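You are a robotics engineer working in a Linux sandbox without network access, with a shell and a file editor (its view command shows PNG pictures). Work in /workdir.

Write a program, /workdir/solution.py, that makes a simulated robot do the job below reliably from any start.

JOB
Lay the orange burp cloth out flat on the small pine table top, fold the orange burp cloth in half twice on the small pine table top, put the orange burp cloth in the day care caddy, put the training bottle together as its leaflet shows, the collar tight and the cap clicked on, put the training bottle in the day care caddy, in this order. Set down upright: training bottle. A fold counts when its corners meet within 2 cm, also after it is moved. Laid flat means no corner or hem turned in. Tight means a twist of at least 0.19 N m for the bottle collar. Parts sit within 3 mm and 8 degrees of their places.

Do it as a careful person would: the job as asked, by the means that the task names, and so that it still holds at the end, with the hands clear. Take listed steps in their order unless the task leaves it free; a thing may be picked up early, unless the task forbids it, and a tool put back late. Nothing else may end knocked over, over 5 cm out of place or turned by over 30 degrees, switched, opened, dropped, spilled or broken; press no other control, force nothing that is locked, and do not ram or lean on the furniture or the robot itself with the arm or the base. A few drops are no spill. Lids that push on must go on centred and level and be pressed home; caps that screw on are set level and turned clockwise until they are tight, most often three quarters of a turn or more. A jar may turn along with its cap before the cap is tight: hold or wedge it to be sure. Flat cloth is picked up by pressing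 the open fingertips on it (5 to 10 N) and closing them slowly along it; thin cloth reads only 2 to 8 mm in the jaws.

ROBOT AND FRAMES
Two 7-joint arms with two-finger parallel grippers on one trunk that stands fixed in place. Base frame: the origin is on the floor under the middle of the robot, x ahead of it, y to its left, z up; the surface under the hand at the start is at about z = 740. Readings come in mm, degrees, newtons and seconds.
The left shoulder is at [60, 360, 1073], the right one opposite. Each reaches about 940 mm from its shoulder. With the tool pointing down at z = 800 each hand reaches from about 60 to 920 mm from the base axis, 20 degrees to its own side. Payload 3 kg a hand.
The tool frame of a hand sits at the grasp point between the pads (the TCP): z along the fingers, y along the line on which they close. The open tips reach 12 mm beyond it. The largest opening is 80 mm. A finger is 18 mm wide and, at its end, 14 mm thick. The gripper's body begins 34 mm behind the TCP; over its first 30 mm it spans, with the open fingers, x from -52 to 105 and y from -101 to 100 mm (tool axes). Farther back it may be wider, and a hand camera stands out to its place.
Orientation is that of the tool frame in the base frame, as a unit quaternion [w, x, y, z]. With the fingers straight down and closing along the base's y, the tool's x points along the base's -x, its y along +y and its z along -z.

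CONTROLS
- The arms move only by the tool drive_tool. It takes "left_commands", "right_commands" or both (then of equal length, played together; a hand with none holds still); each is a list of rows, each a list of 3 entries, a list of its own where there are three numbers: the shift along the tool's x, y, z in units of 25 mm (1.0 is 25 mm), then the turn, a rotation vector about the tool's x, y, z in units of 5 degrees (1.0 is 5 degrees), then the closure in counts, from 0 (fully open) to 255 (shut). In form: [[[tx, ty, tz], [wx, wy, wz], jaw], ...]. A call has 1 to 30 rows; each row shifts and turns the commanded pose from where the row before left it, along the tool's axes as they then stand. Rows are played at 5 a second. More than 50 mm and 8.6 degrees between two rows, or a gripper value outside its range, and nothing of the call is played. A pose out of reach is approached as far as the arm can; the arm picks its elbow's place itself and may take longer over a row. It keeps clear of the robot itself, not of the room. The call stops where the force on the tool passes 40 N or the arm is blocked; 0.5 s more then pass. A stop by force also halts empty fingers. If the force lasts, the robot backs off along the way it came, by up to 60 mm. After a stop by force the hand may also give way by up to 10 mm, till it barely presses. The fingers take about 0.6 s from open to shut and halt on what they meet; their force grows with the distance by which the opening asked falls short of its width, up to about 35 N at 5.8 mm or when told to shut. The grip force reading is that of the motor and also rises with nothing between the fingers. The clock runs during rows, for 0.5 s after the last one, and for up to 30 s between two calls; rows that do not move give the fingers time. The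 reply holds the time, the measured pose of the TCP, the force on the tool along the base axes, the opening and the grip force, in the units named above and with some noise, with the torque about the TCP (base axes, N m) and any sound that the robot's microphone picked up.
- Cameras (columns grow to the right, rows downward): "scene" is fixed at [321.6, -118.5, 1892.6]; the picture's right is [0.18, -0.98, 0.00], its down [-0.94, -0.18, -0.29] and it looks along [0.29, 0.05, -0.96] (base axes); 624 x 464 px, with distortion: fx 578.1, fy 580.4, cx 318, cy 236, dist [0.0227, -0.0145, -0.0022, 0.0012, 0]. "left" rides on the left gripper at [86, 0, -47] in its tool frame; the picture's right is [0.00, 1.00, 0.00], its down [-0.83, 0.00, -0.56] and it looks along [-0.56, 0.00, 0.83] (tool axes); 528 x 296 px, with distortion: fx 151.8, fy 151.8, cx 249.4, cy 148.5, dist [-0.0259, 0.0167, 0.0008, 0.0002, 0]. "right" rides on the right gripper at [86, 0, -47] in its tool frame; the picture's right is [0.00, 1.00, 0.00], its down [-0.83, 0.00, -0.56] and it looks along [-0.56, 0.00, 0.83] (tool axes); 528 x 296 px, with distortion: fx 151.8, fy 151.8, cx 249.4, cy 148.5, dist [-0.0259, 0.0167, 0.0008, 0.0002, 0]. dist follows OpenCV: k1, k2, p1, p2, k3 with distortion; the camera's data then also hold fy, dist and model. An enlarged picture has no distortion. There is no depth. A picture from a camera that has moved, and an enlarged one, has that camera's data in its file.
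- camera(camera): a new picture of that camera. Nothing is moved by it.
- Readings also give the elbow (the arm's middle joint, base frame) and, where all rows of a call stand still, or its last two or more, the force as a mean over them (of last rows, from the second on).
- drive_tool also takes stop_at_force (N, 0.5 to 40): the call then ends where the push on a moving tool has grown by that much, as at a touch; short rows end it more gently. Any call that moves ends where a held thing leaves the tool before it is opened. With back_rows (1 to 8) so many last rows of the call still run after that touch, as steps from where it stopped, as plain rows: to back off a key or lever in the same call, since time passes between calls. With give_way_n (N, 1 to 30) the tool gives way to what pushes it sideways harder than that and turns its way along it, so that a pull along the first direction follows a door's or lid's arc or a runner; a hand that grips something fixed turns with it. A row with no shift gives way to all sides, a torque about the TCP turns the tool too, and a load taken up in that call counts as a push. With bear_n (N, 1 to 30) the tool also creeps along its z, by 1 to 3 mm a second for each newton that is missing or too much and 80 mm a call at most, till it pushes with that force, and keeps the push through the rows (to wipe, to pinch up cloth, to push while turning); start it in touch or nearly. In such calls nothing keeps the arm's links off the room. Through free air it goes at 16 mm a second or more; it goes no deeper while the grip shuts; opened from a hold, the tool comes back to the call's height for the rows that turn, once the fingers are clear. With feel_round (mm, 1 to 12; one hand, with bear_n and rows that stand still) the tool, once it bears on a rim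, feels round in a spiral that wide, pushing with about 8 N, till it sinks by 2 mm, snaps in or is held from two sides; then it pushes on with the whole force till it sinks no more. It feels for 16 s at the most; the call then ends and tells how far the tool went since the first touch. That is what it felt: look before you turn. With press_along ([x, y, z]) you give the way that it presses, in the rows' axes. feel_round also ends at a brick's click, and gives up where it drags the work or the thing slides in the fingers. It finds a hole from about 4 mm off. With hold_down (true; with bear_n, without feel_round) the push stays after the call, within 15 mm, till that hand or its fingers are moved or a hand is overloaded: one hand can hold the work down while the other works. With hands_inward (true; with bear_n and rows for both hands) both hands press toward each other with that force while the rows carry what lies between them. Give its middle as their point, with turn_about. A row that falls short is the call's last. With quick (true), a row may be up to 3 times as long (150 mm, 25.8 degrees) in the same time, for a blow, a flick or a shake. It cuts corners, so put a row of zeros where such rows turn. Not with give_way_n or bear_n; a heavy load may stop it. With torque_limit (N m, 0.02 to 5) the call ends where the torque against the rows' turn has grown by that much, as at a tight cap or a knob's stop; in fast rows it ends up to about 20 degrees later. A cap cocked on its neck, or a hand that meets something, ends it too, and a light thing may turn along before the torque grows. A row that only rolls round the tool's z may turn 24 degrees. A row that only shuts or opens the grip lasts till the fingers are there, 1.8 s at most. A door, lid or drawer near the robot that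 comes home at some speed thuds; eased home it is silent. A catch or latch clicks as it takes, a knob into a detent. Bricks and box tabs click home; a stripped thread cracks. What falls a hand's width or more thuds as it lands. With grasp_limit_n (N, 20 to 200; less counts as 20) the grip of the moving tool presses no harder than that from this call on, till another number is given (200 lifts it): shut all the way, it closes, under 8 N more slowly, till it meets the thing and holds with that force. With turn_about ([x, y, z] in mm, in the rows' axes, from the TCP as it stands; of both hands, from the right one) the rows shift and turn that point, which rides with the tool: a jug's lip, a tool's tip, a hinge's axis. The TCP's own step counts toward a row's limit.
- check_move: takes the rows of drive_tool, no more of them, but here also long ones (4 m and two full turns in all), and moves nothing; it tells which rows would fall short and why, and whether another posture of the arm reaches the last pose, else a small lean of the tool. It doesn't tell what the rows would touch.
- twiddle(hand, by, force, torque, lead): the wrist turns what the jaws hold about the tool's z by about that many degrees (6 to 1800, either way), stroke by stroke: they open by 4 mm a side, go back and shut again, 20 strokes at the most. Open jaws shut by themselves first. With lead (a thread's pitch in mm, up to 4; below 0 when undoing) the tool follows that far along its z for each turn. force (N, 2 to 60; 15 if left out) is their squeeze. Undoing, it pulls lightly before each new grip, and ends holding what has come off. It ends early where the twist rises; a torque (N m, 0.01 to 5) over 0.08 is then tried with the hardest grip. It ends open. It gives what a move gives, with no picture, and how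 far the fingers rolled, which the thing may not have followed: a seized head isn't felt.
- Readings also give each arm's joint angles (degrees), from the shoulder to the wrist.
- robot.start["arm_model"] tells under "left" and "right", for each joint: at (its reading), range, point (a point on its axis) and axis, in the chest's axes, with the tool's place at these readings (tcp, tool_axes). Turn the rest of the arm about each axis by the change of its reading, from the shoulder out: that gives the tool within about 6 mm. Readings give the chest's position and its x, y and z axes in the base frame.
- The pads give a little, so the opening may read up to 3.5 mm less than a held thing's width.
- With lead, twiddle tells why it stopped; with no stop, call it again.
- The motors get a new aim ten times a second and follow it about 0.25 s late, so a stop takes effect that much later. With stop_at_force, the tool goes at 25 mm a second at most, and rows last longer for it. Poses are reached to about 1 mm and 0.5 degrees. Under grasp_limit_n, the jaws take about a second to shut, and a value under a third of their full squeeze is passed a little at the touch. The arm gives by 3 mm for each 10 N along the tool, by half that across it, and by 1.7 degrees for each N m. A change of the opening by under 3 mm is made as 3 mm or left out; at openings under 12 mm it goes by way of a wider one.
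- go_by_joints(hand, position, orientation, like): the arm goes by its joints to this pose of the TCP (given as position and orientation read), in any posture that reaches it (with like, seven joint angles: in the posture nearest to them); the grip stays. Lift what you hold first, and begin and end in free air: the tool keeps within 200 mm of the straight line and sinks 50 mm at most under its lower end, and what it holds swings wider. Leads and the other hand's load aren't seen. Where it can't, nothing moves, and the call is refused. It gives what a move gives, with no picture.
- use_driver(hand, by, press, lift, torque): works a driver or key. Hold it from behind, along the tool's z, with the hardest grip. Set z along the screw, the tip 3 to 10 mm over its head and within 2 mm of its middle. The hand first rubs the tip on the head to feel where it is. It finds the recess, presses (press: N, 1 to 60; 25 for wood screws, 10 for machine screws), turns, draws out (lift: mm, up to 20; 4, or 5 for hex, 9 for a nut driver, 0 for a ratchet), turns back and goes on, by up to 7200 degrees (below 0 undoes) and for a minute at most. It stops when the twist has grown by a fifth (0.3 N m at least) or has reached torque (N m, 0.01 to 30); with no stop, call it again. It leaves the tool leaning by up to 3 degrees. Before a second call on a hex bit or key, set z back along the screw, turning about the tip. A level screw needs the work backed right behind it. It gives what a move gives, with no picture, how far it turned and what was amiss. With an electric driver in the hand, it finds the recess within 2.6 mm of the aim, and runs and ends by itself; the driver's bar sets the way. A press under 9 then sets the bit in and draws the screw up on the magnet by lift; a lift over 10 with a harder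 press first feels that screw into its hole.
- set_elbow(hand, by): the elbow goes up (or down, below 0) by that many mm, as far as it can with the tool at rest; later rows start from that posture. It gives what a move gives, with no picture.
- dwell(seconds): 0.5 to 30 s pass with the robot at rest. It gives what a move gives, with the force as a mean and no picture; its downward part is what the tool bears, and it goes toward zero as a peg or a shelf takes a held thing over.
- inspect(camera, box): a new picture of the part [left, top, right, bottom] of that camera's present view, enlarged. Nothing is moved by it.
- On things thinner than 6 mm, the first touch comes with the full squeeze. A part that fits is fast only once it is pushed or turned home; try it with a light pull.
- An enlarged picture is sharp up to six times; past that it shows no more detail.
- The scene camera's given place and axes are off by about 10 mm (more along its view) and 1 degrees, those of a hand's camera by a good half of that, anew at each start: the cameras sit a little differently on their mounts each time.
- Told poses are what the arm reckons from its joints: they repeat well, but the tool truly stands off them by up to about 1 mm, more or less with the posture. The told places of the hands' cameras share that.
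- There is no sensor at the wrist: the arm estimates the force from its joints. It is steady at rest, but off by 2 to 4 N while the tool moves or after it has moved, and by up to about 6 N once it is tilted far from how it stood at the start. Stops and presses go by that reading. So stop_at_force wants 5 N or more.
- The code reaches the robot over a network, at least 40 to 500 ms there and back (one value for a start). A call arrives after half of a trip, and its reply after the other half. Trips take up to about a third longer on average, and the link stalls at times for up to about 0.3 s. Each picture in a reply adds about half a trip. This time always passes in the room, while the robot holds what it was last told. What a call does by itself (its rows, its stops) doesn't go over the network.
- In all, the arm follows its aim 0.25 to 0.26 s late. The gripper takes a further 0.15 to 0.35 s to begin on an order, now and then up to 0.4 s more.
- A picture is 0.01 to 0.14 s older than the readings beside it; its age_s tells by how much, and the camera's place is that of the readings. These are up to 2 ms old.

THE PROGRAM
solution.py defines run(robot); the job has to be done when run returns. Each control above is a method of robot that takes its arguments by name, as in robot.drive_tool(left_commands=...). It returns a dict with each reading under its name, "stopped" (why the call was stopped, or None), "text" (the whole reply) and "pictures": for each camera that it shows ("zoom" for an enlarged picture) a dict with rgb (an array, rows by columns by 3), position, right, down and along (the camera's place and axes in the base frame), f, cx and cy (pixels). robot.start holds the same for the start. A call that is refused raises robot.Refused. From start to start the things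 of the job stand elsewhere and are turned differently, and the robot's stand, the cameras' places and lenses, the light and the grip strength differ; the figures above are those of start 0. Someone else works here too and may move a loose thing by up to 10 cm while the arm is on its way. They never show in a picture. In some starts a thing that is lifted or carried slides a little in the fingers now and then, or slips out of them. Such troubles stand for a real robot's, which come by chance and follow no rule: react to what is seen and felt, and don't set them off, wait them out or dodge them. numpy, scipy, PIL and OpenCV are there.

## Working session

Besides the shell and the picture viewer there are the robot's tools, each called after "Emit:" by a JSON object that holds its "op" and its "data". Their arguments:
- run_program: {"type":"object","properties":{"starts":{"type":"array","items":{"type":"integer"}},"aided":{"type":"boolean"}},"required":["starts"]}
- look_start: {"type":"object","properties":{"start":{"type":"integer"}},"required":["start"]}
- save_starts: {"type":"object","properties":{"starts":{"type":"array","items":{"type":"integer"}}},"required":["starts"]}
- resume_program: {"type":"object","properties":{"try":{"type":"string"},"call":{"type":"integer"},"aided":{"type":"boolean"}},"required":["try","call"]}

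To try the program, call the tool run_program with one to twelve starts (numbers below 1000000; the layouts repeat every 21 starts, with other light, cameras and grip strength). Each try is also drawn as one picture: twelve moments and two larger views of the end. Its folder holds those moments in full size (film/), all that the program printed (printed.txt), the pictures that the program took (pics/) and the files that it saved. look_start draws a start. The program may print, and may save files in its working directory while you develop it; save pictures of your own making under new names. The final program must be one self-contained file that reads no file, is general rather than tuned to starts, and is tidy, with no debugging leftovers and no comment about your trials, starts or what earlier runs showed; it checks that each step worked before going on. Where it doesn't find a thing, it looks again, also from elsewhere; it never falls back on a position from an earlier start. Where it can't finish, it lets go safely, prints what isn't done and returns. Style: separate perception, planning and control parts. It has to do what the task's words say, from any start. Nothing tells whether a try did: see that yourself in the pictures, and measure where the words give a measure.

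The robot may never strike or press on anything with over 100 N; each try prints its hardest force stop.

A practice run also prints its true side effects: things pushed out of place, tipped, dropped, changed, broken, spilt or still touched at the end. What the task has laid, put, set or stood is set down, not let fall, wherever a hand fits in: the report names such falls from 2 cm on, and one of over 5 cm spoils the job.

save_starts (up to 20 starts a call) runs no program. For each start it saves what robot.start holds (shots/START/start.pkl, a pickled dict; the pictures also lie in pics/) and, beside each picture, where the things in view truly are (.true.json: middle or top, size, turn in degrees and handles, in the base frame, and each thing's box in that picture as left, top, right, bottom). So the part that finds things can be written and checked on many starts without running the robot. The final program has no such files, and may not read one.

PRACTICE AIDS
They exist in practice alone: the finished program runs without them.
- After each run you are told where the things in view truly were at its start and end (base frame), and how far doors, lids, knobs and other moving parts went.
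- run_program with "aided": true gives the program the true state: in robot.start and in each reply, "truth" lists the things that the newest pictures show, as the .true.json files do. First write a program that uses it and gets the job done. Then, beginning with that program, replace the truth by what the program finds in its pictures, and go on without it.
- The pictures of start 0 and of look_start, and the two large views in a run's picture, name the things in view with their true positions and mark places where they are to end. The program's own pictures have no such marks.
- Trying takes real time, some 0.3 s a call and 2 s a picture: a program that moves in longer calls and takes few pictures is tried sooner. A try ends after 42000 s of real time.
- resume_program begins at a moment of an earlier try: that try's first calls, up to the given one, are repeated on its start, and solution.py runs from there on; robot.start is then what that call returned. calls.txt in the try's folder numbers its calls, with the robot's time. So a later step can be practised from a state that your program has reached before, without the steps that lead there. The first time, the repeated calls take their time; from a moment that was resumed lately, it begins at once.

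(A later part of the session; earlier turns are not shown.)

```bash
cd /workdir && cat src/80_bottle.py src/90_run.py; cat dev/top.py; cat dev/q.py; cat dev/whole.py; cat dev/st.sh; cat dev/ed.py
```

```text
# ======================================================================================
# The job: the bottle
# ======================================================================================

RELEASE_Z = {BAND: 782.5, RING: 817.5, VENT: 828.0, NIPPLE: 842.0, COLLAR: 830.0, CAP: 848.0}
TIGHT_Z = 855.7


class BottleWork:
    """Moves the bottle's parts with the left hand, puts them together, and packs the bottle with the right."""

    def __init__(self, station):
        self.station, self.arms, self.eyes, self.scene = station, station.arms, station.eyes, station.scene

    # ---------------------------------------------------------------- taking and leaving parts

    def handles_on(self, part):
        return self.scene.handles if self.scene.ring_z(part) else None

    def hover_over(self, hand, part, pitches):
        """Brings the open hand over a part, looks again till the part is where it was thought; returns the grasp."""
        scene = self.scene
        for _ in range(5):
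            place, handles = scene.places[part], scene.handles
            plan = plan_grasp(scene, hand, part, place, self.arms.pose(hand)[3], pitches, self.handles_on(part))
            if plan is None or plan[1] < 1:
                raise Trouble(f"the {part.name} cannot be reached")
            grasp = plan[0]
            self.station.travel(hand, shifted(grasp, dz=100), GRIPS[part].opening)
            if not self.station.sight(hand, part):
                self.station.rest(RIGHT)
                self.find_again(part)
                self.station.rest(LEFT if hand == RIGHT else RIGHT)
            elif np.linalg.norm(scene.places[part] - place) < 8 and abs(wrap(scene.handles - handles, 0, 180)) < 12:
                return pose(scene.places[part], grasp[2], grasp[3], grasp[4:])
        raise Trouble(f"the {part.name} could not be pinned down")

    def take(self, hand, part, pitches=PITCHES):
        """Picks a part off the table; returns the pose in which it was gripped."""
        grip = GRIPS[part]
        for _ in range(3):
            grasp = self.hover_over(hand, part, pitches)
            above = max(TABLE_Z + part.height + TIP + 4 - grasp[2], 10.0)
            self.arms.move(hand, shifted(grasp, dz=above), step=25.0, tolerance=1.5)
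            self.station.touch_down(hand, grasp[2], force=9.0, step=5.0)
            if self.arms.pose(hand)[2] < grasp[2] + 2.5:
                self.arms.set_opening([hand], 0.0, rows=3, grasp_limit_n=20)
                if abs(self.arms.opening(hand) - grip.width) < 4:
                    self.station.load[hand] = part
                    self.arms.move(hand, shifted(grasp, dz=CARRY_HEIGHT), step=7.0)
                    return grasp
            self.arms.set_opening([hand], grip.opening)
            self.station.lift([hand], 100)
        raise Trouble(f"the {part.name} could not be gripped")

    def offset_in_hand(self, view, part):
        """How far the held part seems to sit from its place between the fingers; raises Dropped if it is gone."""
        here, grip = self.arms.pose(LEFT), GRIPS[part]
        seen, score = find_upright([view], [(part, here[2] - grip.height)], here[:2] - 24, here[:2] + 25, WHOLE_PICTURE)
        if self.arms.opening(LEFT) < 0.6 * grip.width:
            raise Dropped(f"the {part.name} slipped out of the hand")
        return np.linalg.norm(seen - here[:2]) if score > 0.1 else np.inf

    def set_down(self, part, place, pitch, handles):
        """Stands the held part on the table; handles is the bearing of the ring's handles less the hand's yaw."""
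        plan = plan_grasp(self.scene, LEFT, part, place, self.arms.pose(LEFT)[3], [pitch])
        if plan is None:
            raise Trouble(f"there is no way to set the {part.name} down")
        self.station.travel(LEFT, shifted(plan[0], dz=CARRY_HEIGHT))
        self.station.touch_down(LEFT, plan[0][2] + 0.3, force=6.0, step=2.5)
        self.arms.set_opening([LEFT], GRIPS[part].opening)
        self.station.load[LEFT] = None
        self.scene.places[part] = place
        if part is RING:
            self.scene.handles = plan[0][3] + handles
        self.station.lift([LEFT], 100)

    def stand_up(self, part, lie):
        """Takes a fallen part across its axis and lets it down on its foot."""
        arms, hand = self.arms, LEFT if lie.foot[1] > -120 else RIGHT
        opening = FALLEN_GRIPS[part].opening
        self.station.rest(RIGHT if hand == LEFT else LEFT)
        for way in islice(plan_standing_up(self.scene, hand, part, lie), 8):
            self.station.travel(hand, way[0], opening)
            arms.straighten(hand)
            if arms.can_follow(hand, track_along(way, 60.0, 10.0)):
                break
        else:
            raise Trouble(f"there is no way to stand the {part.name} up")
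        (_, approach, grip, *rolling, release, _), before = way, dict(arms.readings)
        arms.move(hand, approach, step=25.0)
        arms.try_move({hand: [grip]}, step=5.0, stop_at_force=9.0)
        if arms.is_at({hand: grip}, 4.0):
            arms.set_opening([hand], 0.0, rows=3, grasp_limit_n=20)
        if 0.8 * GRIPS[part].width < arms.opening(hand) < opening - 5:
            with suppress(Dropped):
                arms.try_move({hand: [*rolling, shifted(release, dz=12)]}, step=15.0, turn=6.0)
                self.station.touch_down(hand, release[2], force=6.0, step=2.5)
        arms.set_opening([hand], opening, rows=3)
        self.scene.places[part] = arms.pose(hand)[:2]
        away = backed_off(arms.pose(hand), 70.0)
        arms.try_move({hand: [away, pose(away, away[2] + 50, away[3], away[4:]), pose(away, CROSSING_Z, away[3])]},
                      step=15.0)
        if arms.readings[hand + "_joint angles"][5] < 0:
            arms.take_posture(hand, before, before[hand + "_joint angles"])
        self.station.rest(RIGHT)

    def find_again(self, part):
        """Finds a part that is not where it was, and stands it up if it has fallen over."""
        for _ in range(5):
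            lie = self.station.find_fallen(part)
            if lie is None:
                return
            self.stand_up(part, lie)
        raise Trouble(f"the {part.name} could not be stood up")

    def find_dropped(self, hand, part):
        self.station.load[hand] = None
        self.scene.places[part] = self.arms.pose(hand)[:2]
        self.arms.set_opening([hand], FULL_OPENING)
        self.station.lift([hand], 60)
        self.station.rest(RIGHT)
        self.find_again(part)

    def shift(self, part, choose_place):
        """Moves a part to the place that choose_place gives, and sees that it stands there."""
        for _ in range(4):
            try:
                grasp = self.take(LEFT, part)
                self.set_down(part, choose_place(), grasp[4:] @ heading(grasp[3]), self.scene.handles - grasp[3])
                if self.station.sight(LEFT, part):
                    return
            except Dropped:
                pass
            self.find_dropped(LEFT, part)
        raise Trouble(f"the {part.name} could not be moved")

    def clear_cloth_zone(self):
        for part in sorted(PARTS, key=lambda p: -p.height):
            if cloth_zone_gap(self.scene, part, self.scene.places[part]) < 0:
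                self.shift(part, lambda: plan_parking(self.scene, part))
        self.station.rest(LEFT)

    # ---------------------------------------------------------------- putting the bottle together

    def look_at_bottle(self):
        """Notes where the bottle stands under the hand; returns the view, or None if it is not there."""
        place = self.scene.places[BOTTLE]
        view = self.eyes.look(LEFT, place, 45.0, (TABLE_Z, self.arms.pose(LEFT)[2] + 10))
        return view if self.station.note_part([view], BOTTLE, place - 20, place + 21, 0.3) else None

    def bring_over_bottle(self, part, yaw):
        """Carries the held part over the bottle; returns the pose there, or None if either of them has moved."""
        z = self.scene.stack_top + 22 + GRIPS[part].height
        for _ in range(3):
            place = self.scene.places[BOTTLE]
            self.station.travel(LEFT, pose(place, z, yaw))
            view = self.look_at_bottle()
            if view is None or self.offset_in_hand(view, part) > 2.5:
                return None
            if np.linalg.norm(self.scene.places[BOTTLE] - place) < 6:
                return pose(self.scene.places[BOTTLE], z, yaw)
        return None

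    def lower_onto_bottle(self, part, over):
        """Lowers the held part to its seat, trying a little aside where it catches; returns whether it got there."""
        z, start_z = RELEASE_Z[part] + GRIPS[part].height, over[2] - 16
        for radius, angle in [(0.0, 0.0), *product((1.2, 2.2), (0, 180, 60, 240, 120, 300))]:
            self.arms.move(LEFT, pose(over[:2] + radius * heading(angle), start_z, over[3]), step=8.0, tolerance=1.0)
            if not self.station.touch_down(LEFT, z + 6, force=7.0, step=4.0):
                self.station.touch_down(LEFT, z, force=6.0, step=1.5)
            if self.arms.pose(LEFT)[2] < z + 2.5:
                return True
            self.arms.try_move({LEFT: [shifted(self.arms.pose(LEFT), dz=5)]}, step=5.0)
            start_z = self.arms.pose(LEFT)[2]
        return False

    def look_from_above(self, yaw):
        """Looks at the bottle with the empty hand over it, and for it if it has been moved."""
        for _ in range(3):
            self.station.travel(LEFT, pose(self.scene.places[BOTTLE], self.scene.stack_top + 70, yaw))
            view = self.look_at_bottle()
            if view is not None:
                return view
            self.station.locate_parts([BOTTLE])
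        raise Trouble("the bottle was not found")

    def sits_right(self, part):
        """Whether a part that was let go sits on the bottle's axis at the height of its seat."""
        view = self.look_from_above(middle_yaw(LEFT, self.scene.places[BOTTLE]))
        axis = self.scene.places[BOTTLE]
        seen, score = find_upright([view], [(part, SEAT_Z[part])], axis - 12, axis + 13)
        return score > 0.2 and np.linalg.norm(seen - axis) < 3.0

    def fit(self, part):
        """Takes a part from the table and puts it on the bottle."""
        grip = GRIPS[part]
        for _ in range(5):
            try:
                upright = plan_grasp(self.scene, LEFT, part, self.scene.places[part], 0.0, [0], self.handles_on(part))
                if upright is None or upright[1] < 5:
                    self.shift(part, lambda: plan_parking(self.scene, part))
                grasp = self.take(LEFT, part, [0])
                handles = self.scene.handles - grasp[3]
                middle = middle_yaw(LEFT, self.scene.places[BOTTLE])
                over = self.bring_over_bottle(part, middle + (150.0 if part is COLLAR else 0.0))
                if over is not None and self.lower_onto_bottle(part, over):
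                    break
                self.station.lift([LEFT], max(10.0, self.scene.stack_top + 22 + grip.height - self.arms.pose(LEFT)[2]))
                self.set_down(part, self.scene.places[part], 0.0, handles)
            except Dropped:
                self.find_dropped(LEFT, part)
            self.look_from_above(middle_yaw(LEFT, self.scene.places[BOTTLE]))
        else:
            raise Trouble(f"the {part.name} could not be put on the bottle")
        del self.scene.places[part]
        self.station.load[LEFT] = None
        if part is COLLAR:
            self.arms.hold([LEFT], 3, bear_n=10)
            self.roll(300.0, 12.0, bear_n=10)
            self.arms.hold([LEFT], 2, bear_n=3)
        self.arms.set_opening([LEFT], grip.width + (7 if part is COLLAR else 16))
        self.scene.fitted += (part,)
        self.station.lift([LEFT], self.scene.stack_top + 30 - self.arms.pose(LEFT)[2])
        if part is COLLAR:
            self.screw_collar_tight()
        if part is CAP:
            self.press_cap_home()
        if not self.sits_right(part):
            raise Trouble(f"the {part.name} does not sit right on the bottle")

    def roll(self, degrees, per_row, **options):
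        """Turns the left hand clockwise, seen from above; returns why it stopped, or None."""
        rows = int(np.ceil(degrees / per_row))
        return self.arms.drive({LEFT: [((0, 0, 0), (0, 0, degrees / rows), 0.0)] * rows}, **options)

    def screw_collar_tight(self):
        """Twists the collar by its boss under a 30 N press till the bottle turns along, which takes about 0.35 N m."""
        yaw = middle_yaw(LEFT, self.scene.places[BOTTLE]) + 75.0
        self.look_from_above(yaw)
        for _ in range(8):
            place, handles = self.scene.places[BOTTLE], self.scene.handles
            self.arms.asked_opening[LEFT] = 50.0
            self.arms.move(LEFT, pose(place, 884.0, yaw), step=20.0, tolerance=1.5)
            self.station.touch_down(LEFT, TIGHT_Z + 7, force=7.0, step=5.0)
            self.arms.hold([LEFT], 3, bear_n=6)
            self.arms.set_opening([LEFT], 0.0, rows=2, grasp_limit_n=200)
            self.arms.hold([LEFT], 5, bear_n=30)
            stopped = self.roll(140.0, 5.0, bear_n=30, torque_limit=1.0)
            pressed, z = self.arms.readings["left_force"][2] > 24 and not stopped, self.arms.pose(LEFT)[2]
            self.arms.hold([LEFT], 3, bear_n=4)
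            self.arms.set_opening([LEFT], 54.0)
            self.station.lift([LEFT], 40.0)
            self.look_from_above(yaw)
            if pressed and wrap(handles - self.scene.handles, 70.0, 180.0) > 25:
                if z > TIGHT_Z + 2.6:
                    raise Trouble("the collar has jammed on its thread")
                return
        raise Trouble("the collar did not come tight")

    def press_cap_home(self):
        """Presses on the cap with the shut fingertips till it clicks."""
        home = SEAT_Z[CAP] + CAP.height + TIP
        here = self.arms.pose(LEFT)
        self.arms.set_opening([LEFT], 0.0)
        self.arms.move(LEFT, pose(here, home + 14, here[3]), step=8.0)
        for force in (8, 18, 30, 30):
            self.arms.hold([LEFT], 5, bear_n=force)
        clicked = self.arms.pose(LEFT)[2] < home + 2
        self.station.lift([LEFT], 50)
        if not clicked:
            raise Trouble("the cap did not click on")

    def assemble(self):
        self.station.rest(RIGHT)
        self.shift(BOTTLE, lambda: plan_bench(self.scene))
        for part in PARTS[1:]:
            self.fit(part)
        self.scene.places[WHOLE] = self.scene.places.pop(BOTTLE)

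    # ---------------------------------------------------------------- packing it

    def pack(self):
        """Lifts the finished bottle by the foot of its cap and stands it in the caddy."""
        station = self.station
        for _ in range(3):
            station.rest(LEFT)
            station.locate_caddy()
            release = plan_standing_in(self.scene.caddy, station.look_into_caddy())
            try:
                self.take(RIGHT, WHOLE, [release[4]])
                station.travel(RIGHT, shifted(release, dz=CADDY_RIM_Z + 14 - CADDY_FLOOR_Z))
                self.arms.move(RIGHT, shifted(release, dz=30), step=12.0)
                station.touch_down(RIGHT, release[2] + 8, force=6.0, step=5.0)
                station.touch_down(RIGHT, release[2] - 4, force=5.0, step=1.5)
                break
            except Dropped:
                self.find_dropped(RIGHT, WHOLE)
        else:
            raise Trouble("the bottle could not be carried to the caddy")
        self.arms.set_opening([RIGHT], GRIPS[WHOLE].opening)
        station.load[RIGHT] = None
        station.lift([RIGHT], 110)
        self.scene.places[WHOLE] = release[:2]
        if not station.sight(RIGHT, WHOLE):
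            raise Trouble("the bottle does not stand upright in the caddy")


# ======================================================================================
# The job
# ======================================================================================

STEPS = ("lay the cloth out flat", "fold the cloth in half twice", "put the cloth in the caddy",
         "put the bottle together", "put the bottle in the caddy")


def do_job(station, done):
    """Does the steps in their order and adds each one to done once it has been seen to have worked."""
    station.survey()
    cloth, bottle = ClothWork(station), BottleWork(station)
    bottle.clear_cloth_zone()
    for step, action in zip(STEPS, (cloth.lay_flat, cloth.fold, cloth.pack, bottle.assemble, bottle.pack)):
        action()
        done.append(step)
    station.rest(LEFT, RIGHT)


def run(robot):
    station, done = Station(robot), []
    try:
        do_job(station, done)
    except (Trouble, robot.Refused) as trouble:
        with suppress(robot.Refused):
            station.let_go()
        print(f"Stopped: {trouble}.")
    left = [step for step in STEPS if step not in done]
    print("Not done: " + "; ".join(left) + "." if left else "The job is done.")
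from wrap import *
import wrap,whole
def topple(st,b,part,place,yaw,p0=-20,p1=50):
    a=st.arms; g=b.take(LEFT,part,[p0]); z=Lie.resting(part,np.zeros(2),abs(p1-p0),0).on_axis(GRIPS[part].height)[2]+6
    st.travel(LEFT,gripping(place,g[2]+60,yaw,p0)); a.move(LEFT,gripping(place,g[2]+60,yaw,p1),step=15)
    a.try_move({LEFT:[gripping(place,z,yaw,p1)]},step=5,stop_at_force=6); a.set_opening([LEFT],80.,rows=3); st.load[LEFT]=None
    aw=backed_off(a.pose(LEFT),80); a.try_move({LEFT:[aw,pose(aw,aw[2]+60,aw[3])]},step=20); st.scene.places[part]=np.array(place,float)
def run(robot):
    q=pop(); st=resume(robot,q['run'],q['tag']); b=BottleWork(st); R=wrap.R
    fl=K.find_lie; n=[0]
    def saving(views,part,marks,near,al):
        n[0]+=1; pickle.dump((views,part.name,near,dict(R.truth)),open('lie%d.pk'%n[0],'wb')); return fl(views,part,marks,near,al)
    K.find_lie=saving
    def case(part,place,yaw,**k):
        try:
            topple(st,b,part,place,yaw,**k); b.find_again(part); t=R.truth[NM.get(part,'training bottle')]
            res(part,'tilt',t['tilt'],'err',st.scene.places[part]-t['centre'][:2],'looks',n[0])
        except Trouble as e: res(part,'TROUBLE',str(e)); st.let_go()
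    exec(q['do'],dict(globals(),st=st,b=b,a=st.arms,R=R,case=case))
import sys,json
a=sys.argv[1:]; json.dump([dict(run=a[i],tag=a[i+1],do=a[i+2]) for i in range(0,len(a),3)],open('/workdir/dev/queue.json','w'))
from wrap import *
import wrap
def keeping(cls,name,tag):
    fn=getattr(cls,name)
    def w(s,*a,**k):
        r=fn(s,*a,**k); keep(s.station,tag if not a else a[0].name.split()[-1]); return r
    setattr(cls,name,w)
def hooks():
    for c,n,t in((BottleWork,'clear_cloth_zone','cleared'),(ClothWork,'lay_flat','flat'),(ClothWork,'fold_once','fold1'),(ClothWork,'fold_again','fold2'),(ClothWork,'pack','packed'),(BottleWork,'fit',''),(BottleWork,'assemble','assembled')): keeping(c,n,t)
def run(robot):
    R=setup(robot); hooks(); K.run(R)
#!/bin/bash
# st.sh run from-pattern [exclude-regex]
for d in /workdir/runs/$1*; do echo "== $(basename $d)"; sed -n "/${2:-KEEP cleared}/,\$p" $d/steps.log | grep -Ev "press |KEEP|${3:-zzzz}" | sed -E 's/find_cloth \[[^]]*\] (\[[^]]*\]|450.00) (750.00 )?-> /C /' | cut -c1-${W:-200}; done
import re
def sub(f,a,b):
    f='/workdir/src/'+f if not f.startswith('/') else f
    s=open(f).read(); assert s.count(a)==1,(f,a[:60],s.count(a)); open(f,'w').write(s.replace(a,b))
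def fn(f,name,new):
    """replace a whole def (method or function) by new text"""
    f='/workdir/src/'+f; L=open(f).read().split('\n')
    idx=[i for i,l in enumerate(L) if re.match(r'\s*def %s\('%name,l)]; assert len(idx)==1,(f,name,idx)
    i=idx[0]; ind=len(L[i])-len(L[i].lstrip()); j=i+1
    while j<len(L) and (not L[j].strip() or len(L[j])-len(L[j].lstrip())>ind): j+=1
    while not L[j-1].strip(): j-=1
    if not new.strip():
        while j<len(L)-1 and not L[j].strip(): j+=1
        L[i:j]=[]
    else: L[i:j]=new.strip('\n').split('\n')
    open(f,'w').write('\n'.join(L))
```

```bash
cd /workdir && cat dev/wrap.py; ls runs | tail -8; tail -20 dev/results.txt; cat dev/queue.json; for r in runs/125* runs/126*; do ls $r; done
```

```text
"""dev wrapper: logging, truth checks, step selection"""
from devlib import *
import cv2,traceback
K=build(); globals().update({k:v for k,v in K.__dict__.items() if not k.startswith('__')})
NM=dict(zip(PARTS,['training bottle','name band','handle ring','air vent','bottle nipple','bottle collar','travel cap']))
R=None
def fmt(a):
    if isinstance(a,np.ndarray) and a.size>24: return '.'
    if isinstance(a,np.ndarray): return np.array2string(a,precision=1,suppress_small=True).replace('\n','')
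    if isinstance(a,(float,np.floating)): return '%.2f'%a
    if isinstance(a,(tuple,list)): return '('+' '.join(map(fmt,a))+')'
    if isinstance(a,Part): return a.name
    if isinstance(a,Lie): return 'Lie%s t%d b%d'%(fmt(a.foot),a.tilt,a.toward)
    if isinstance(a,Box): return 'Box%s%s%.1f'%(fmt(a.centre),fmt(a.size),a.yaw)
    if isinstance(a,Cloth): return '%.3f %s %s'%(a.area/CLOTH_SIZE.prod(),fmt(a.box),str(a.corners.round().astype(int).tolist()).replace(' ',''))
    if isinstance(a,(str,int,bool,np.bool_)) or a is None: return str(a)
    return '.'
def log(*a):
    t=' '.join(x for x in map(fmt,a) if x not in('.','(.)','(. .)')); print('#',t,file=R.f,flush=True); print(R.n,t,file=open('steps.log','a'))
def trace(owner,name,after=None,enter=False):
    fn=getattr(owner,name)
    def w(*a,**k):
        if enter: log('>',name,*a)
        try: r=fn(*a,**k)
        except Trouble as e: log('!',name,*a,str(e)); raise
        log(name,*a,'->',r,*([after(r,*a,**k)] if after else [])); return r
    setattr(owner,name,w)
def true_part(p):
    t=R.truth.get(NM[p]); return t and (np.array(t['centre'][:2]),t['foot_top_z'][0],t['tilt'])
def part_err(r,views,m,*_,**k):
    t=true_part(m[0][0]); return t and ('err',r[0]-t[0],'tz',t[1],'tilt',t[2])
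def cloth_truth(*a):
    t=R.truth.get('orange burp cloth')
    if not t: return ''
    C=np.array(t['own_corners']); d=lambda i,j:int(round(np.linalg.norm(C[i]-C[j])))
    return 'TRUE %s top %d %s gaps %s'%(str(C.round().astype(int).tolist()).replace(' ',''),t['top_z'],t['lies_open'],[d(0,1),d(3,2)]+[max(d(i,j) for i in range(4) for j in range(i))])
def setup(robot):
    global R
    R=Proxy(robot)
    trace(K,'find_upright',part_err); trace(K,'find_handles',lambda *a:(R.truth.get('handle ring',{}).get('yaw'),R.truth.get('bottle collar',{}).get('foot_top_z')))
    fc=Arms.can_follow
    def cf(s,h,t): r=fc(s,h,t); log('can_follow',h,len(t),r); return r
    Arms.can_follow=cf
    for n in('find_table','find_caddy','find_leaflet','plan_parking','plan_bench','plan_low_carry','find_hem','find_halves'): trace(K,n)
    trace(K,'find_patch'); trace(K,'find_lie',lambda r,v,p,*a:('mid',r[0].on_axis(p.height/2),'true',str({k:v for k,v in R.truth.get(NM.get(p,'training bottle'),{}).items() if k in('centre','tilt')})))
    trace(K,'find_cloth',cloth_truth); trace(K,'find_front_edge',lambda *a:('true',R.truth['small pine table top']['top'][0]-360.))
    for c in (BottleWork,getattr(K,'ClothWork',None)):
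        for n in list(vars(c)) if c else []:
            if not n.startswith('_') and callable(getattr(c,n)) and n not in('look_at_bottle','handles_on','look','check_fold','lies_flat','slide','measure_overhang','scoop_at_edge','fold'): trace(c,n)
    trace(Station,'let_go',enter=True)
    return R
def keep(st,tag):
    pickle.dump(dict(cal=st.eyes.calibration,scene=st.scene.__dict__|{'places':{p.name:v for p,v in st.scene.places.items()},'fitted':[p.name for p in st.scene.fitted],**{k:getattr(st.scene,k).__dict__ for k in('table','caddy','leaflet')}},asked=st.arms.asked_opening,n=R.n),open(f'state_{tag}.pk','wb')); log('KEEP',tag,R.n)
def restore(st,f):
    d=pickle.load(open(f,'rb')); s=d['scene']; st.eyes.calibration=d['cal']; st.arms.asked_opening=d['asked']
    s.pop('stack_top',0); s.setdefault('cloth_on_table',any(t in f for t in('cleared','flat','fold'))); st.scene=Scene(**{**s,'fitted':tuple(p for p in PARTS if p.name in s.get('fitted',())),'places':{p:s['places'][p.name] for p in (*PARTS,WHOLE) if p.name in s['places']},**{k:Box(**s[k]) for k in('table','caddy','leaflet')}})
def pop():
    q=json.load(open('/workdir/dev/queue.json')); json.dump(q[1:],open('/workdir/dev/queue.json','w')); return q[0]
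def res(*a):
    print(os.path.basename(os.getcwd())[:3],*[fmt(x) if not isinstance(x,(dict,)) else x for x in a],file=open('/workdir/dev/results.txt','a'))
def resume(robot,run,tag):
    st=Station(setup(robot)); restore(st,f'/workdir/runs/{run}/state_{tag}.pk'); st.arms.readings.update(R.dwell(seconds=0.5)); return st
SC=[]
def snap(P=None,hf=200):
    """zoomed scene picture about P; returns the true corners"""
    if not SC: SC.append(R.camera(camera='scene')['pictures']['scene'])
    s=SC[0]; P=np.array(R.truth['orange burp cloth']['centre'] if P is None else P,float)-s['position']; d=P@s['along']
    u,v=s['cx']+s['f']*(P@s['right'])/d,s['cy']+s['f']*(P@s['down'])/d; h=s['f']*hf/d
    R.inspect(camera='scene',box=[int(max(0,u-h*1.34)),int(max(0,v-h)),int(min(624,u+h*1.34)),int(min(464,v+h))])
    return np.array(R.truth['orange burp cloth']['own_corners'])
def ints(a): return str(np.round(a).astype(int).tolist()).replace(' ','')
119_start249
120_start249
121_start249
122_start249
123_start249
124_start249
125_start226
126_start226
118 {'name': 'bottle nipple', 'centre': [577.0, 150.0, 752.0], 'size': [41.0, 41.0, 37.0], 'yaw': -77.0, 'tilt': 116, 'foot_top_z': [722.0, 781.0]}
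119 nipple TROUBLE a hand did not get where it was sent (out of reach)
119 cap TROUBLE a hand did not get where it was sent (out of reach)
119 air vent TROUBLE a hand did not get where it was sent (out of reach)
119 bottle TROUBLE a hand did not get where it was sent (out of reach)
119 collar TROUBLE a hand did not get where it was sent (out of reach)
120 nipple tilt 0 err [-0.2 -0.8] looks 1
120 cap TROUBLE there is no way to stand the cap up
120 air vent tilt 0 err [ 0.3 -1.3] looks 2
120 bottle TROUBLE there is no way to stand the bottle up
120 collar tilt 0 err [ 0.3 -0.8] looks 3
121 no slip 14 30
122 no slip 22 30
123 no slip 14 12
124 no slip 22 12
125 cap TROUBLE a hand did not get where it was sent (out of reach)
125 air vent TROUBLE a hand did not get where it was sent (out of reach)
125 collar tilt 0 err [ 1.  -0.9] looks 3
125 bottle TROUBLE a hand did not get where it was sent (out of reach)
126 training bottle TROUBLE a hand did not get where it was sent (out of reach)
[]calls.log
calls.txt
film
film.png
lie1.pk
lie2.pk
lie3.pk
moves.pk
pics
printed.txt
solution.py
steps.log
calls.log
calls.txt
film
film.png
lie1.pk
lie2.pk
moves.pk
pics
printed.txt
solution.py
steps.log
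```

```bash
cd /workdir && cat dev/devlib.py; cat runs/125*/steps.log | cut -c1-220; echo; cat runs/126*/steps.log | cut -c1-220; sed -n 1,200p runs/126*/calls.log | cut -c1-230 | tail -70
```

```text
"""dev helpers: build the sources into a module, logging proxy"""
import glob,types,sys,pickle,os,builtins,time,json
import numpy as np
np.set_printoptions(precision=1,suppress=True,linewidth=220)
def source(): return ''.join(open(f).read() for f in sorted(glob.glob('/workdir/src/*.py')))
def build(src=None):
    src=src or source()
    m=types.ModuleType('core'); sys.modules['core']=m
    import linecache; linecache.cache['core.py']=(len(src),None,src.splitlines(True),'core.py')
    exec(compile(src,'core.py','exec'),m.__dict__); return m
class Proxy:
    def __init__(s,robot):
        s.r=robot; s.start=robot.start; s.Refused=robot.Refused; s.truth={}; s.n=0; s.last=robot.start; s.note(robot.start); s.f=open('calls.log','a'); s.g=open('moves.pk','ab')
    def note(s,r):
        for t in r.get('truth') or []: s.truth[t['name']]=t
    def __getattr__(s,name):
        fn=getattr(s.r,name)
        def call(**k):
            r=fn(**k); s.n+=1; s.note(r)
            if name!='check_move': s.last=r
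            if name in('drive_tool','go_by_joints'): pickle.dump((s.n,name,k,{a:b for a,b in r.items() if a not in('pictures','truth')}),s.g); s.g.flush()
            hs=[h for h in('left','right') if (h+'_commands' in k or k.get('hand')==h) and h+'_position' in r]
            extra=[l[:130] for l in r['text'].split('\n') if not l.startswith(('left_','right_','time','chest','stops so far'))] if name in('drive_tool','go_by_joints') else ''
            print(s.n,r.get('time'),name,{a:b for a,b in k.items() if not a.endswith(('commands','position','orientation','like'))} or '',*[f"{h[0]}[{len(k.get(h+'_commands',[]))}] {r[h+'_position']} F{r[h+'_force']} Tz{r[h+'_ft_torque'][2]} w{r[h+'_width']} g{r[h+'_grasp_force']} E{[int(v) for v in r[h+'_elbow']]}"+(" J%s"%[round(v) for v in r[h+'_joint angles']] if h=='right' else '') for h in hs],extra or '',file=s.f,flush=True)
            return r
        return call
7 find_upright ((cap 740.00)) [734.  289.9] [775.  330.9] -> ([753.3 310.1] 0.59) (err [0.3 0.1] tz 740.00 tilt 0)
7 hover_over left cap (-20) -> [ 753.3  310.1  771.  -149.1   17.2   10.3]
11 take left cap (-20) -> [ 753.3  310.1  771.  -149.1   17.2   10.3]
11 plan_low_carry left [ 753.   310.1  785.2 -149.    17.2   10.1] [ 520.     0.   831.  -110.     6.8   18.8] cap -> ()
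26 find_patch ((cap 740.00)) -> [574.5 256.6]
36 find_upright (. . .) ((cap 740.00)) [514.5 196.6] [635.5 317.6] -> ([552.5 274.4] 0.06) (err [ 36.5 296.4] tz 729.00 tilt 134)
36 find_lie (. . .) cap ((cap 740.00)) [574.5 256.6] -> (Lie[589.1 268.8 740. ] t0 b0 -0.56) (mid [589.1 268.8 761.5] true {'centre': [516.0, -22.0, 766.0], 'tilt': 134})
36 find_upright (. . .) ((cap 740.00)) [514.5 196.6] [635.5 317.6] -> ([552.5 274.4] 0.06) (err [ 36.5 296.4] tz 729.00 tilt 134)
42 find_patch ((cap 740.00)) -> [618.5 284.6]
52 find_upright (. . .) ((cap 740.00)) [558.5 224.6] [679.5 345.6] -> ([598.3 227.6] 0.09) (err [ 82.3 249.6] tz 729.00 tilt 134)
52 find_lie (. . .) cap ((cap 740.00)) [618.5 284.6] -> (Lie[589.3 270.  740. ] t0 b0 -0.54) (mid [589.3 270.  761.5] true {'centre': [516.0, -22.0, 766.0], 'tilt': 134})
52 find_upright (. . .) ((cap 740.00)) [558.5 224.6] [679.5 345.6] -> ([598.3 227.6] 0.09) (err [ 82.3 249.6] tz 729.00 tilt 134)
56 ! find_again cap a hand did not get where it was sent (out of reach)
56 > let_go
62 let_go -> None
66 find_upright ((air vent 740.00)) [445.  325.9] [486.  366.9] -> ([464.3 346.4] 0.75) (err [0.3 0.4] tz 740.00 tilt 0)
66 hover_over left air vent (-25) -> [464.3 346.4 770.8  13.  -24.4  -5.6]
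70 take left air vent (-25) -> [464.3 346.4 770.8  13.  -24.4  -5.6]
70 plan_low_carry left [463.8 346.4 784.7  13.2 -24.2  -5.6] [ 620.    30.   830.8 -130.    16.1   19.2] air vent -> ([522.8 281.1 784.7 -21.2 -14.6   0.3])
73 > let_go
85 let_go -> None
89 find_upright ((collar 740.00)) [570.8 248.9] [611.8 289.9] -> ([589.8 268.4] 0.74) (err [-0.2 -0.6] tz 740.00 tilt 0)
89 hover_over left collar (-28) -> [ 589.8  268.4  766.2 -124.7   16.    23. ]
93 take left collar (-28) -> [ 589.8  268.4  766.2 -124.7   16.    23. ]
93 plan_low_carry left [ 589.5  268.4  779.1 -124.6   15.8   23. ] [ 450.   100.   826.2 -130.    18.    21.4] collar -> ([ 564.4  253.7  779.1 -125.3   16.    22.8])
108 find_patch ((collar 740.00)) -> [446.5 116.6]
118 find_upright (. . .) ((collar 740.00)) [386.5  56.6] [507.5 177.6] -> ([450.3 110.4] 0.18) (err [ 3.3 -6.6] tz 735.00 tilt 90)
118 find_lie (. . .) collar ((collar 740.00)) [446.5 116.6] -> (Lie[455.2 125.6 766.1] t90 b235 0.81) (mid [448.3 115.7 766.1] true {'centre': [447.0, 117.0, 766.0], 'tilt': 90})
123 can_follow left 35 True
131 stand_up collar Lie[455.2 125.6 766.1] t90 b235 -> None
137 find_patch ((collar 740.00)) -> [450.5 124.6]
147 find_upright (. . .) ((collar 740.00)) [390.5  64.6] [511.5 185.6] -> ([437.  113.1] 0.70) (err [ 1.  -0.9] tz 740.00 tilt 0)
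147 find_again collar -> None
151 find_upright ((bottle 740.00)) [727.3 190.9] [768.3 231.9] -> ([747.3 210.4] 0.75) (err [ 0.3 -0.6] tz 740.00 tilt 0)
151 hover_over left bottle (0) -> [747.3 210.4 832.  -87.2   0.   -0. ]
155 take left bottle (0) -> [747.3 210.4 832.  -87.2   0.   -0. ]
155 plan_low_carry left [747.7 210.8 846.4 -87.2   0.1   0.2] [ 560. -110.  892. -120.   -0.   -0.] bottle -> ([ 619.3   70.6  846.4 -103.6    0.     0.1] [ 560.  -110.   846.4 -120.     0.     0. ])
166 ! find_again bottle a hand did not get where it was sent (out of reach)
166 > let_go
173 let_go -> None

4 find_upright ((name band 744.00) (handle ring 818.00)) [445.5 -20.9] [486.5  20.1] -> ([465.3  -0.9] 0.32) (err [-0.7 -0.9] tz 745.00 tilt 0)
4 find_handles [465.3  -0.9] 818.00 -> 60.00 (60.00 (825.00 850.00))
4 hover_over left training bottle (0) -> [ 465.3   -0.9  864.  -116.7   -0.    -0. ]
8 take left training bottle (0) -> [ 465.3   -0.9  864.  -116.7   -0.    -0. ]
8 plan_low_carry left [ 464.9   -0.2  878.6 -116.8   -0.     0.3] [ 520.  100.  924. -120.   -0.   -0.] training bottle -> ([ 520.   100.   878.6 -120.     0.     0. ])
22 find_patch ((name band 744.00) (handle ring 818.00)) -> [570.5 180.6]
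32 find_upright (. . .) ((name band 744.00) (handle ring 818.00)) [510.5 120.6] [631.5 241.6] -> ([565.8 171.9] 0.06) (err [ 0.8 -9.1] tz 727.00 tilt 77)
32 find_lie (. . .) training bottle ((name band 744.00) (handle ring 818.00)) [570.5 180.6] -> (Lie[575.  197.1 772.9] t90 b245 0.03) (mid [544.  130.5 772.9] true {'centre': [552.0, 158.0, 781.0], 'tilt': 75})
32 find_upright (. . .) ((name band 744.00) (handle ring 818.00)) [510.5 120.6] [631.5 241.6] -> ([565.8 171.9] 0.06) (err [ 0.8 -9.1] tz 727.00 tilt 77)
38 find_patch ((name band 744.00) (handle ring 818.00)) -> [ 350.5 -299.4]
42 ! find_again training bottle a hand did not get where it was sent (out of reach)
42 > let_go
48 let_go -> None
52 find_caddy Box[710.5 -81.9][720. 935.]0.0 -> Box[ 568.6 -396.6][340. 210.]0.2
56 find_cloth [ 568.6 -396.6] [180. 115.] 750.00 -> 0.259 Box[ 581.7 -395.5][193.9 146.3]3.3 [[491,-473],[678,-463],[675,-321],[486,-336]] TRUE [[491,-331,745],[489,-334,745],[493,-338,748],[482,-335,746]] top 764 0.27 g
60 find_upright ((name band 744.00) (handle ring 818.00)) [500.  80.] [541. 121.] -> ([526.  110.8] 0.12) (err [-39.  -70.2] tz 727.00 tilt 77)
70 find_patch ((name band 744.00) (handle ring 818.00)) -> [570.5 180.6]
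80 find_upright (. . .) ((name band 744.00) (handle ring 818.00)) [510.5 120.6] [631.5 241.6] -> ([564.8 172.4] 0.06) (err [-0.2 -8.6] tz 727.00 tilt 77)
80 find_lie (. . .) training bottle ((name band 744.00) (handle ring 818.00)) [570.5 180.6] -> (Lie[574.8 194.1 773. ] t90 b240 0.03) (mid [538.1 130.5 773. ] true {'centre': [552.0, 158.0, 781.0], 'tilt': 75})
80 find_upright (. . .) ((name band 744.00) (handle ring 818.00)) [510.5 120.6] [631.5 241.6] -> ([564.8 172.4] 0.06) (err [-0.2 -8.6] tz 727.00 tilt 77)
86 find_patch ((name band 744.00) (handle ring 818.00)) -> [ 350.5 -299.4]
90 ! find_again training bottle a hand did not get where it was sent (out of reach)
90 ! hover_over right training bottle (0.00) a hand did not get where it was sent (out of reach)
90 ! take right training bottle (0.00) a hand did not get where it was sent (out of reach)
90 ! pack a hand did not get where it was sent (out of reach)
37 976.1 drive_tool  l[1] [750.2, 281.2, 1067.1] F[-3.9, 0.0, 0.7] Tz-0.14 w79.9 g0.1 E[313, 408, 1272] ["left joints allow a turn about the tool's z of: [150.0, -180.0]"]
38 None inspect {'camera': 'left', 'box': [79, 0, 423, 192]} 
# find_patch ((name band 744.00) (handle ring 818.00)) -> [ 350.5 -299.4]
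39 978.0 drive_tool  l[2] [750.0, 281.1, 1009.5] F[-3.5, -0.6, 0.8] Tz-0.17 w79.9 g0.1 E[320, 415, 1262] ["left joints allow a turn about the tool's z of: [150.0, -180.0]"]
40 981.5 drive_tool  l[19] [470.6, -107.4, 1012.6] F[-3.1, 1.7, -1.2] Tz-0.16 w79.9 g0.1 E[293, 287, 1290] ['left hand out of reach, approached as far as the arm can: row 13 (row 13: the arm would meet the other arm; short by 23.0
41 982.6 drive_tool  l[7] [470.7, -107.0, 1012.6] F[-2.9, 2.4, -1.6] Tz-0.15 w79.9 g0.0 E[293, 287, 1290] ['left hand out of reach, approached as far as the arm can: row 1 (row 1: the arm would meet the other arm; short by 36.0 mm
42 983.7 drive_tool  l[7] [470.7, -107.0, 1012.6] F[-2.9, 2.3, -1.6] Tz-0.14 w79.9 g0.0 E[293, 287, 1290] ['left hand out of reach, approached as far as the arm can: row 1 (row 1: the arm would meet the other arm; short by 36.0 mm
# ! find_again training bottle a hand did not get where it was sent (out of reach)
# > let_go
43 984.8 drive_tool  l[2] [470.7, -107.0, 1012.6] F[-2.9, 2.3, -1.6] Tz-0.15 w79.9 g0.1 E[293, 287, 1290] ['left hand out of reach, approached as far as the arm can: row 1 (row 1: the arm would meet the other arm; short by 5.0 mm 
44 985.9 drive_tool  l[1] [470.7, -107.0, 1012.6] F[-2.9, 2.3, -1.7] Tz-0.14 w79.9 g0.1 E[293, 287, 1290] ['left hand out of reach, approached as far as the arm can: row 1 (row 1: the arm would meet the other arm; short by 10.0 mm
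45 989.5 drive_tool  l[13] [401.0, 380.6, 1012.7] F[-3.8, -1.2, -0.1] Tz0.06 w79.9 g0.0 E[5, 649, 1215] ["left joints allow a turn about the tool's z of: [170.0, -200.0]"]
46 990.8 drive_tool  l[2] [399.5, 379.4, 1090.4] F[-4.5, 1.1, -1.5] Tz0.05 w79.9 g0.0 E[4, 641, 1228] ["left joints allow a turn about the tool's z of: [170.0, -200.0]"]
47 992.1 drive_tool  r[2] [569.6, -319.9, 1099.5] F[-0.3, -0.9, 1.8] Tz-0.14 w79.9 g0.1 E[101, -358, 1397] J[7, -8, -2, 123, 0, 64, -86] ["right joints allow a turn about the tool's z of: [200.0, -120.0]"]
48 993.2 drive_tool  r[1] [569.7, -319.9, 1099.0] F[-0.2, -0.4, 2.2] Tz-0.12 w79.9 g0.0 E[103, -358, 1397] J[7, -7, -2, 122, 0, 65, -86] ["right joints allow a turn about the tool's z of: [200.0, -120.0]"]
# let_go -> None
49 994.5 drive_tool  r[2] [570.3, -319.6, 1054.8] F[0.0, 0.2, 2.2] Tz0.02 w79.9 g0.0 E[115, -357, 1394] J[7, -5, -2, 127, 0, 59, -86] ["right joints allow a turn about the tool's z of: [200.0, -120.0]"]
50 998.2 drive_tool  r[14] [612.6, -379.6, 1054.5] F[-1.3, 0.0, 1.5] Tz-0.13 w79.9 g0.0 E[223, -357, 1356] J[5, 15, -8, 98, 1, 88, -3] ["right joints allow a turn about the tool's z of: [120.0, -210.0]"]
51 999.3 drive_tool  r[1] [612.7, -379.6, 1054.3] F[-0.7, -0.1, 1.0] Tz-0.09 w79.9 g0.1 E[224, -357, 1354] J[5, 16, -8, 98, 1, 89, -3] ["right joints allow a turn about the tool's z of: [120.0, -210.0]"]
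52 None camera {'camera': 'right'} 
# find_caddy Box[710.5 -81.9][720. 935.]0.0 -> Box[ 568.6 -396.6][340. 210.]0.2
53 1001.5 drive_tool  r[3] [612.0, -378.5, 964.3] F[0.6, 0.5, 1.8] Tz-0.12 w79.9 g0.0 E[247, -355, 1341] J[5, 20, -7, 105, 1, 77, -3] ["right joints allow a turn about the tool's z of: [130.0, -210.0]"]
54 1005.6 drive_tool  r[16] [620.0, -335.0, 964.2] F[-0.3, -1.1, 0.8] Tz-0.02 w79.9 g0.0 E[202, -340, 1365] J[7, 12, 1, 120, -27, 54, -65] ["right joints allow a turn about the tool's z of: [190.0, -140.0]"]
55 1006.7 drive_tool  r[1] [619.7, -333.8, 964.4] F[0.6, -0.6, 1.0] Tz-0.01 w79.9 g0.0 E[202, -340, 1365] J[7, 12, 1, 120, -27, 54, -65] ["right joints allow a turn about the tool's z of: [180.0, -140.0]"]
56 None inspect {'camera': 'right', 'box': [159, 40, 393, 171]} 
# find_cloth [ 568.6 -396.6] [180. 115.] 750.00 -> 0.259 Box[ 581.7 -395.5][193.9 146.3]3.3 [[491,-473],[678,-463],[675,-321],[486,-336]] TRUE [[491,-331,745],[489,-334,745],[493,-338,748],[482,-335,746]] top 764 0.27 gaps [4, 12,
57 1010.6 drive_tool  r[12] [520.8, 100.6, 963.1] F[-0.5, -0.4, 1.5] Tz-0.14 w72.0 g0.1 E[225, -235, 1326] J[30, 25, 17, 101, -9, 55, -9] ["right joints allow a turn about the tool's z of: [140.0, -220.0]"]
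58 1012.2 go_by_joints {'hand': 'right'} r[0] [520.9, 100.5, 963.1] F[0.9, 0.1, 0.1] Tz-0.05 w72.0 g0.0 E[200, -210, 1327] J[48, 24, -3, 101, 1, 55, -16] 
59 1013.3 drive_tool  r[1] [520.0, 100.1, 963.9] F[0.6, -0.2, 1.7] Tz-0.09 w72.0 g0.0 E[199, -213, 1328] J[48, 24, -3, 102, 2, 54, -16] ["right joints allow a turn about the tool's z of: [160.0, -220.0]"]
60 None inspect {'camera': 'right', 'box': [86, 34, 392, 205]} 
# find_upright ((name band 744.00) (handle ring 818.00)) [500.  80.] [541. 121.] -> ([526.  110.8] 0.12) (err [-39.  -70.2] tz 727.00 tilt 77)
61 1017.1 drive_tool  r[11] [570.8, -320.1, 963.2] F[-0.3, 0.0, 2.3] Tz-0.09 w72.0 g0.0 E[156, -349, 1384] J[20, 3, -15, 133, 2, 45, -87] ["right joints allow a turn about the tool's z of: [200.0, -120.0]"]
62 1018.5 go_by_joints {'hand': 'right'} r[0] [570.8, -319.6, 963.1] F[0.0, 0.1, 2.2] Tz-0.01 w72.0 g0.0 E[156, -349, 1384] J[20, 3, -15, 133, 1, 45, -87] 
63 1020.2 drive_tool  r[4] [569.6, -321.4, 1090.2] F[0.1, -0.6, 2.1] Tz-0.06 w72.0 g0.0 E[104, -366, 1397] J[19, -7, -14, 124, -2, 64, -84] ["right joints allow a turn about the tool's z of: [200.0, -120.0]"]
64 1021.3 drive_tool  l[1] [400.2, 379.2, 1066.8] F[-4.9, -0.4, -1.9] Tz0.02 w79.9 g0.0 E[5, 645, 1223] ["left joints allow a turn about the tool's z of: [170.0, -200.0]"]
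65 1024.6 drive_tool  l[7] [520.9, 152.0, 1066.5] F[-4.4, -0.2, -1.4] Tz-0.15 w79.9 g0.2 E[192, 416, 1365] ["left joints allow a turn about the tool's z of: [190.0, -170.0]"]
66 1025.8 drive_tool  l[1] [520.6, 151.6, 1065.8] F[-3.6, 1.4, -1.9] Tz-0.11 w79.9 g0.0 E[193, 416, 1366] ["left joints allow a turn about the tool's z of: [190.0, -170.0]"]
67 None inspect {'camera': 'left', 'box': [79, 0, 422, 192]} 
68 1028.5 drive_tool  l[5] [690.2, 148.9, 1065.0] F[-4.3, -1.1, 0.6] Tz-0.26 w79.9 g0.1 E[311, 368, 1281] ["left joints allow a turn about the tool's z of: [170.0, -170.0]"]
69 1029.6 drive_tool  l[1] [691.1, 151.5, 1066.3] F[-3.4, 0.7, 0.7] Tz-0.3 w79.9 g0.0 E[310, 368, 1283] ["left joints allow a turn about the tool's z of: [170.0, -170.0]"]
70 None inspect {'camera': 'left', 'box': [77, 0, 422, 192]} 
# find_patch ((name band 744.00) (handle ring 818.00)) -> [570.5 180.6]
71 1031.5 drive_tool  l[2] [690.3, 151.2, 997.0] F[-3.5, 0.1, -0.5] Tz-0.05 w79.9 g0.1 E[320, 376, 1269] ["left joints allow a turn about the tool's z of: [170.0, -170.0]"]
72 1033.3 drive_tool  l[4] [571.1, 115.8, 996.2] F[-3.1, -1.0, 0.2] Tz-0.3 w79.9 g0.1 E[268, 393, 1323] ["left joints allow a turn about the tool's z of: [190.0, -160.0]"]
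73 1034.4 drive_tool  l[1] [570.9, 116.1, 995.9] F[-3.6, -2.0, -0.1] Tz-0.25 w79.9 g0.0 E[267, 394, 1323] ["left joints allow a turn about the tool's z of: [190.0, -160.0]"]
74 None inspect {'camera': 'left', 'box': [145, 47, 358, 167]} 
75 1037.5 drive_tool  l[4] [430.7, 114.5, 997.3] F[-4.3, -0.4, -2.2] Tz-0.23 w79.9 g0.1 E[191, 421, 1366] ["left joints allow a turn about the tool's z of: [200.0, -150.0]"]
76 1038.6 drive_tool  l[1] [430.2, 115.6, 996.3] F[-3.1, -0.3, -1.3] Tz-0.14 w79.9 g0.1 E[190, 421, 1365] ["left joints allow a turn about the tool's z of: [200.0, -150.0]"]
77 None inspect {'camera': 'left', 'box': [258, 43, 476, 166]} 
78 1041.1 drive_tool  l[5] [551.1, 255.8, 997.9] F[-3.8, 1.2, -1.3] Tz-0.2 w79.9 g0.0 E[197, 468, 1348] ["left joints allow a turn about the tool's z of: [180.0, -230.0]"]
79 1042.2 drive_tool  l[1] [550.2, 255.7, 995.7] F[-3.9, 1.8, -0.6] Tz-0.14 w79.9 g0.1 E[197, 466, 1348] ["left joints allow a turn about the tool's z of: [180.0, -170.0]"]
80 None inspect {'camera': 'left', 'box': [172, 143, 364, 250]} 
# find_upright (. . .) ((name band 744.00) (handle ring 818.00)) [510.5 120.6] [631.5 241.6] -> ([564.8 172.4] 0.06) (err [-0.2 -8.6] tz 727.00 tilt 77)
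# find_lie (. . .) training bottle ((name band 744.00) (handle ring 818.00)) [570.5 180.6] -> (Lie[574.8 194.1 773. ] t90 b240 0.03) (mid [538.1 130.5 773. ] true {'centre': [552.0, 158.0, 781.0], 'tilt': 75})
# find_upright (. . .) ((name band 744.00) (handle ring 818.00)) [510.5 120.6] [631.5 241.6] -> ([564.8 172.4] 0.06) (err [-0.2 -8.6] tz 727.00 tilt 77)
81 1046.9 drive_tool  l[3] [470.8, 301.0, 996.2] F[-3.2, -1.6, -0.9] Tz-0.04 w79.9 g0.1 E[129, 532, 1341] ["left joints allow a turn about the tool's z of: [180.0, -170.0]"]
82 1048.2 drive_tool  l[2] [471.1, 300.2, 1066.6] F[-3.7, 0.5, -0.4] Tz-0.12 w79.9 g0.0 E[114, 542, 1337] ["left joints allow a turn about the tool's z of: [180.0, -170.0]"]
83 None inspect {'camera': 'left', 'box': [80, 0, 421, 191]} 
84 1052.0 drive_tool  l[8] [749.5, 282.7, 1065.3] F[-3.6, 0.5, -1.1] Tz-0.18 w79.9 g0.1 E[317, 415, 1267] ["left joints allow a turn about the tool's z of: [150.0, -180.0]"]
85 1053.9 drive_tool  l[1] [750.6, 280.5, 1065.5] F[-2.7, 0.5, 0.3] Tz-0.21 w79.9 g0.0 E[319, 413, 1265] ["left joints allow a turn about the tool's z of: [150.0, -180.0]"]
86 None inspect {'camera': 'left', 'box': [81, 0, 423, 192]} 
# find_patch ((name band 744.00) (handle ring 818.00)) -> [ 350.5 -299.4]
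87 1055.8 drive_tool  l[2] [750.2, 280.6, 1010.7] F[-2.7, 2.1, 0.7] Tz-0.07 w79.9 g0.1 E[324, 422, 1254] ["left joints allow a turn about the tool's z of: [150.0, -180.0]"]
88 1059.5 drive_tool  l[19] [466.5, -111.7, 1011.4] F[-4.2, 0.3, -0.7] Tz-0.25 w79.9 g0.1 E[303, 289, 1277] ['left hand out of reach, approached as far as the arm can: row 13 (row 13: the arm would meet the other arm; short by 17.
89 1060.6 drive_tool  l[7] [466.5, -111.5, 1011.4] F[-4.3, 0.2, -0.7] Tz-0.23 w79.9 g0.1 E[303, 289, 1277] ['left hand out of reach, approached as far as the arm can: row 1 (row 1: the arm would meet the other arm; short by 35.0 m
90 1061.7 drive_tool  l[7] [466.5, -111.5, 1011.4] F[-4.3, 0.2, -0.7] Tz-0.25 w79.9 g0.0 E[303, 289, 1277] ['left hand out of reach, approached as far as the arm can: row 1 (row 1: the arm would meet the other arm; short by 35.0 m
# ! find_again training bottle a hand did not get where it was sent (out of reach)
# ! hover_over right training bottle (0.00) a hand did not get where it was sent (out of reach)
# ! take right training bottle (0.00) a hand did not get where it was sent (out of reach)
# ! pack a hand did not get where it was sent (out of reach)
```

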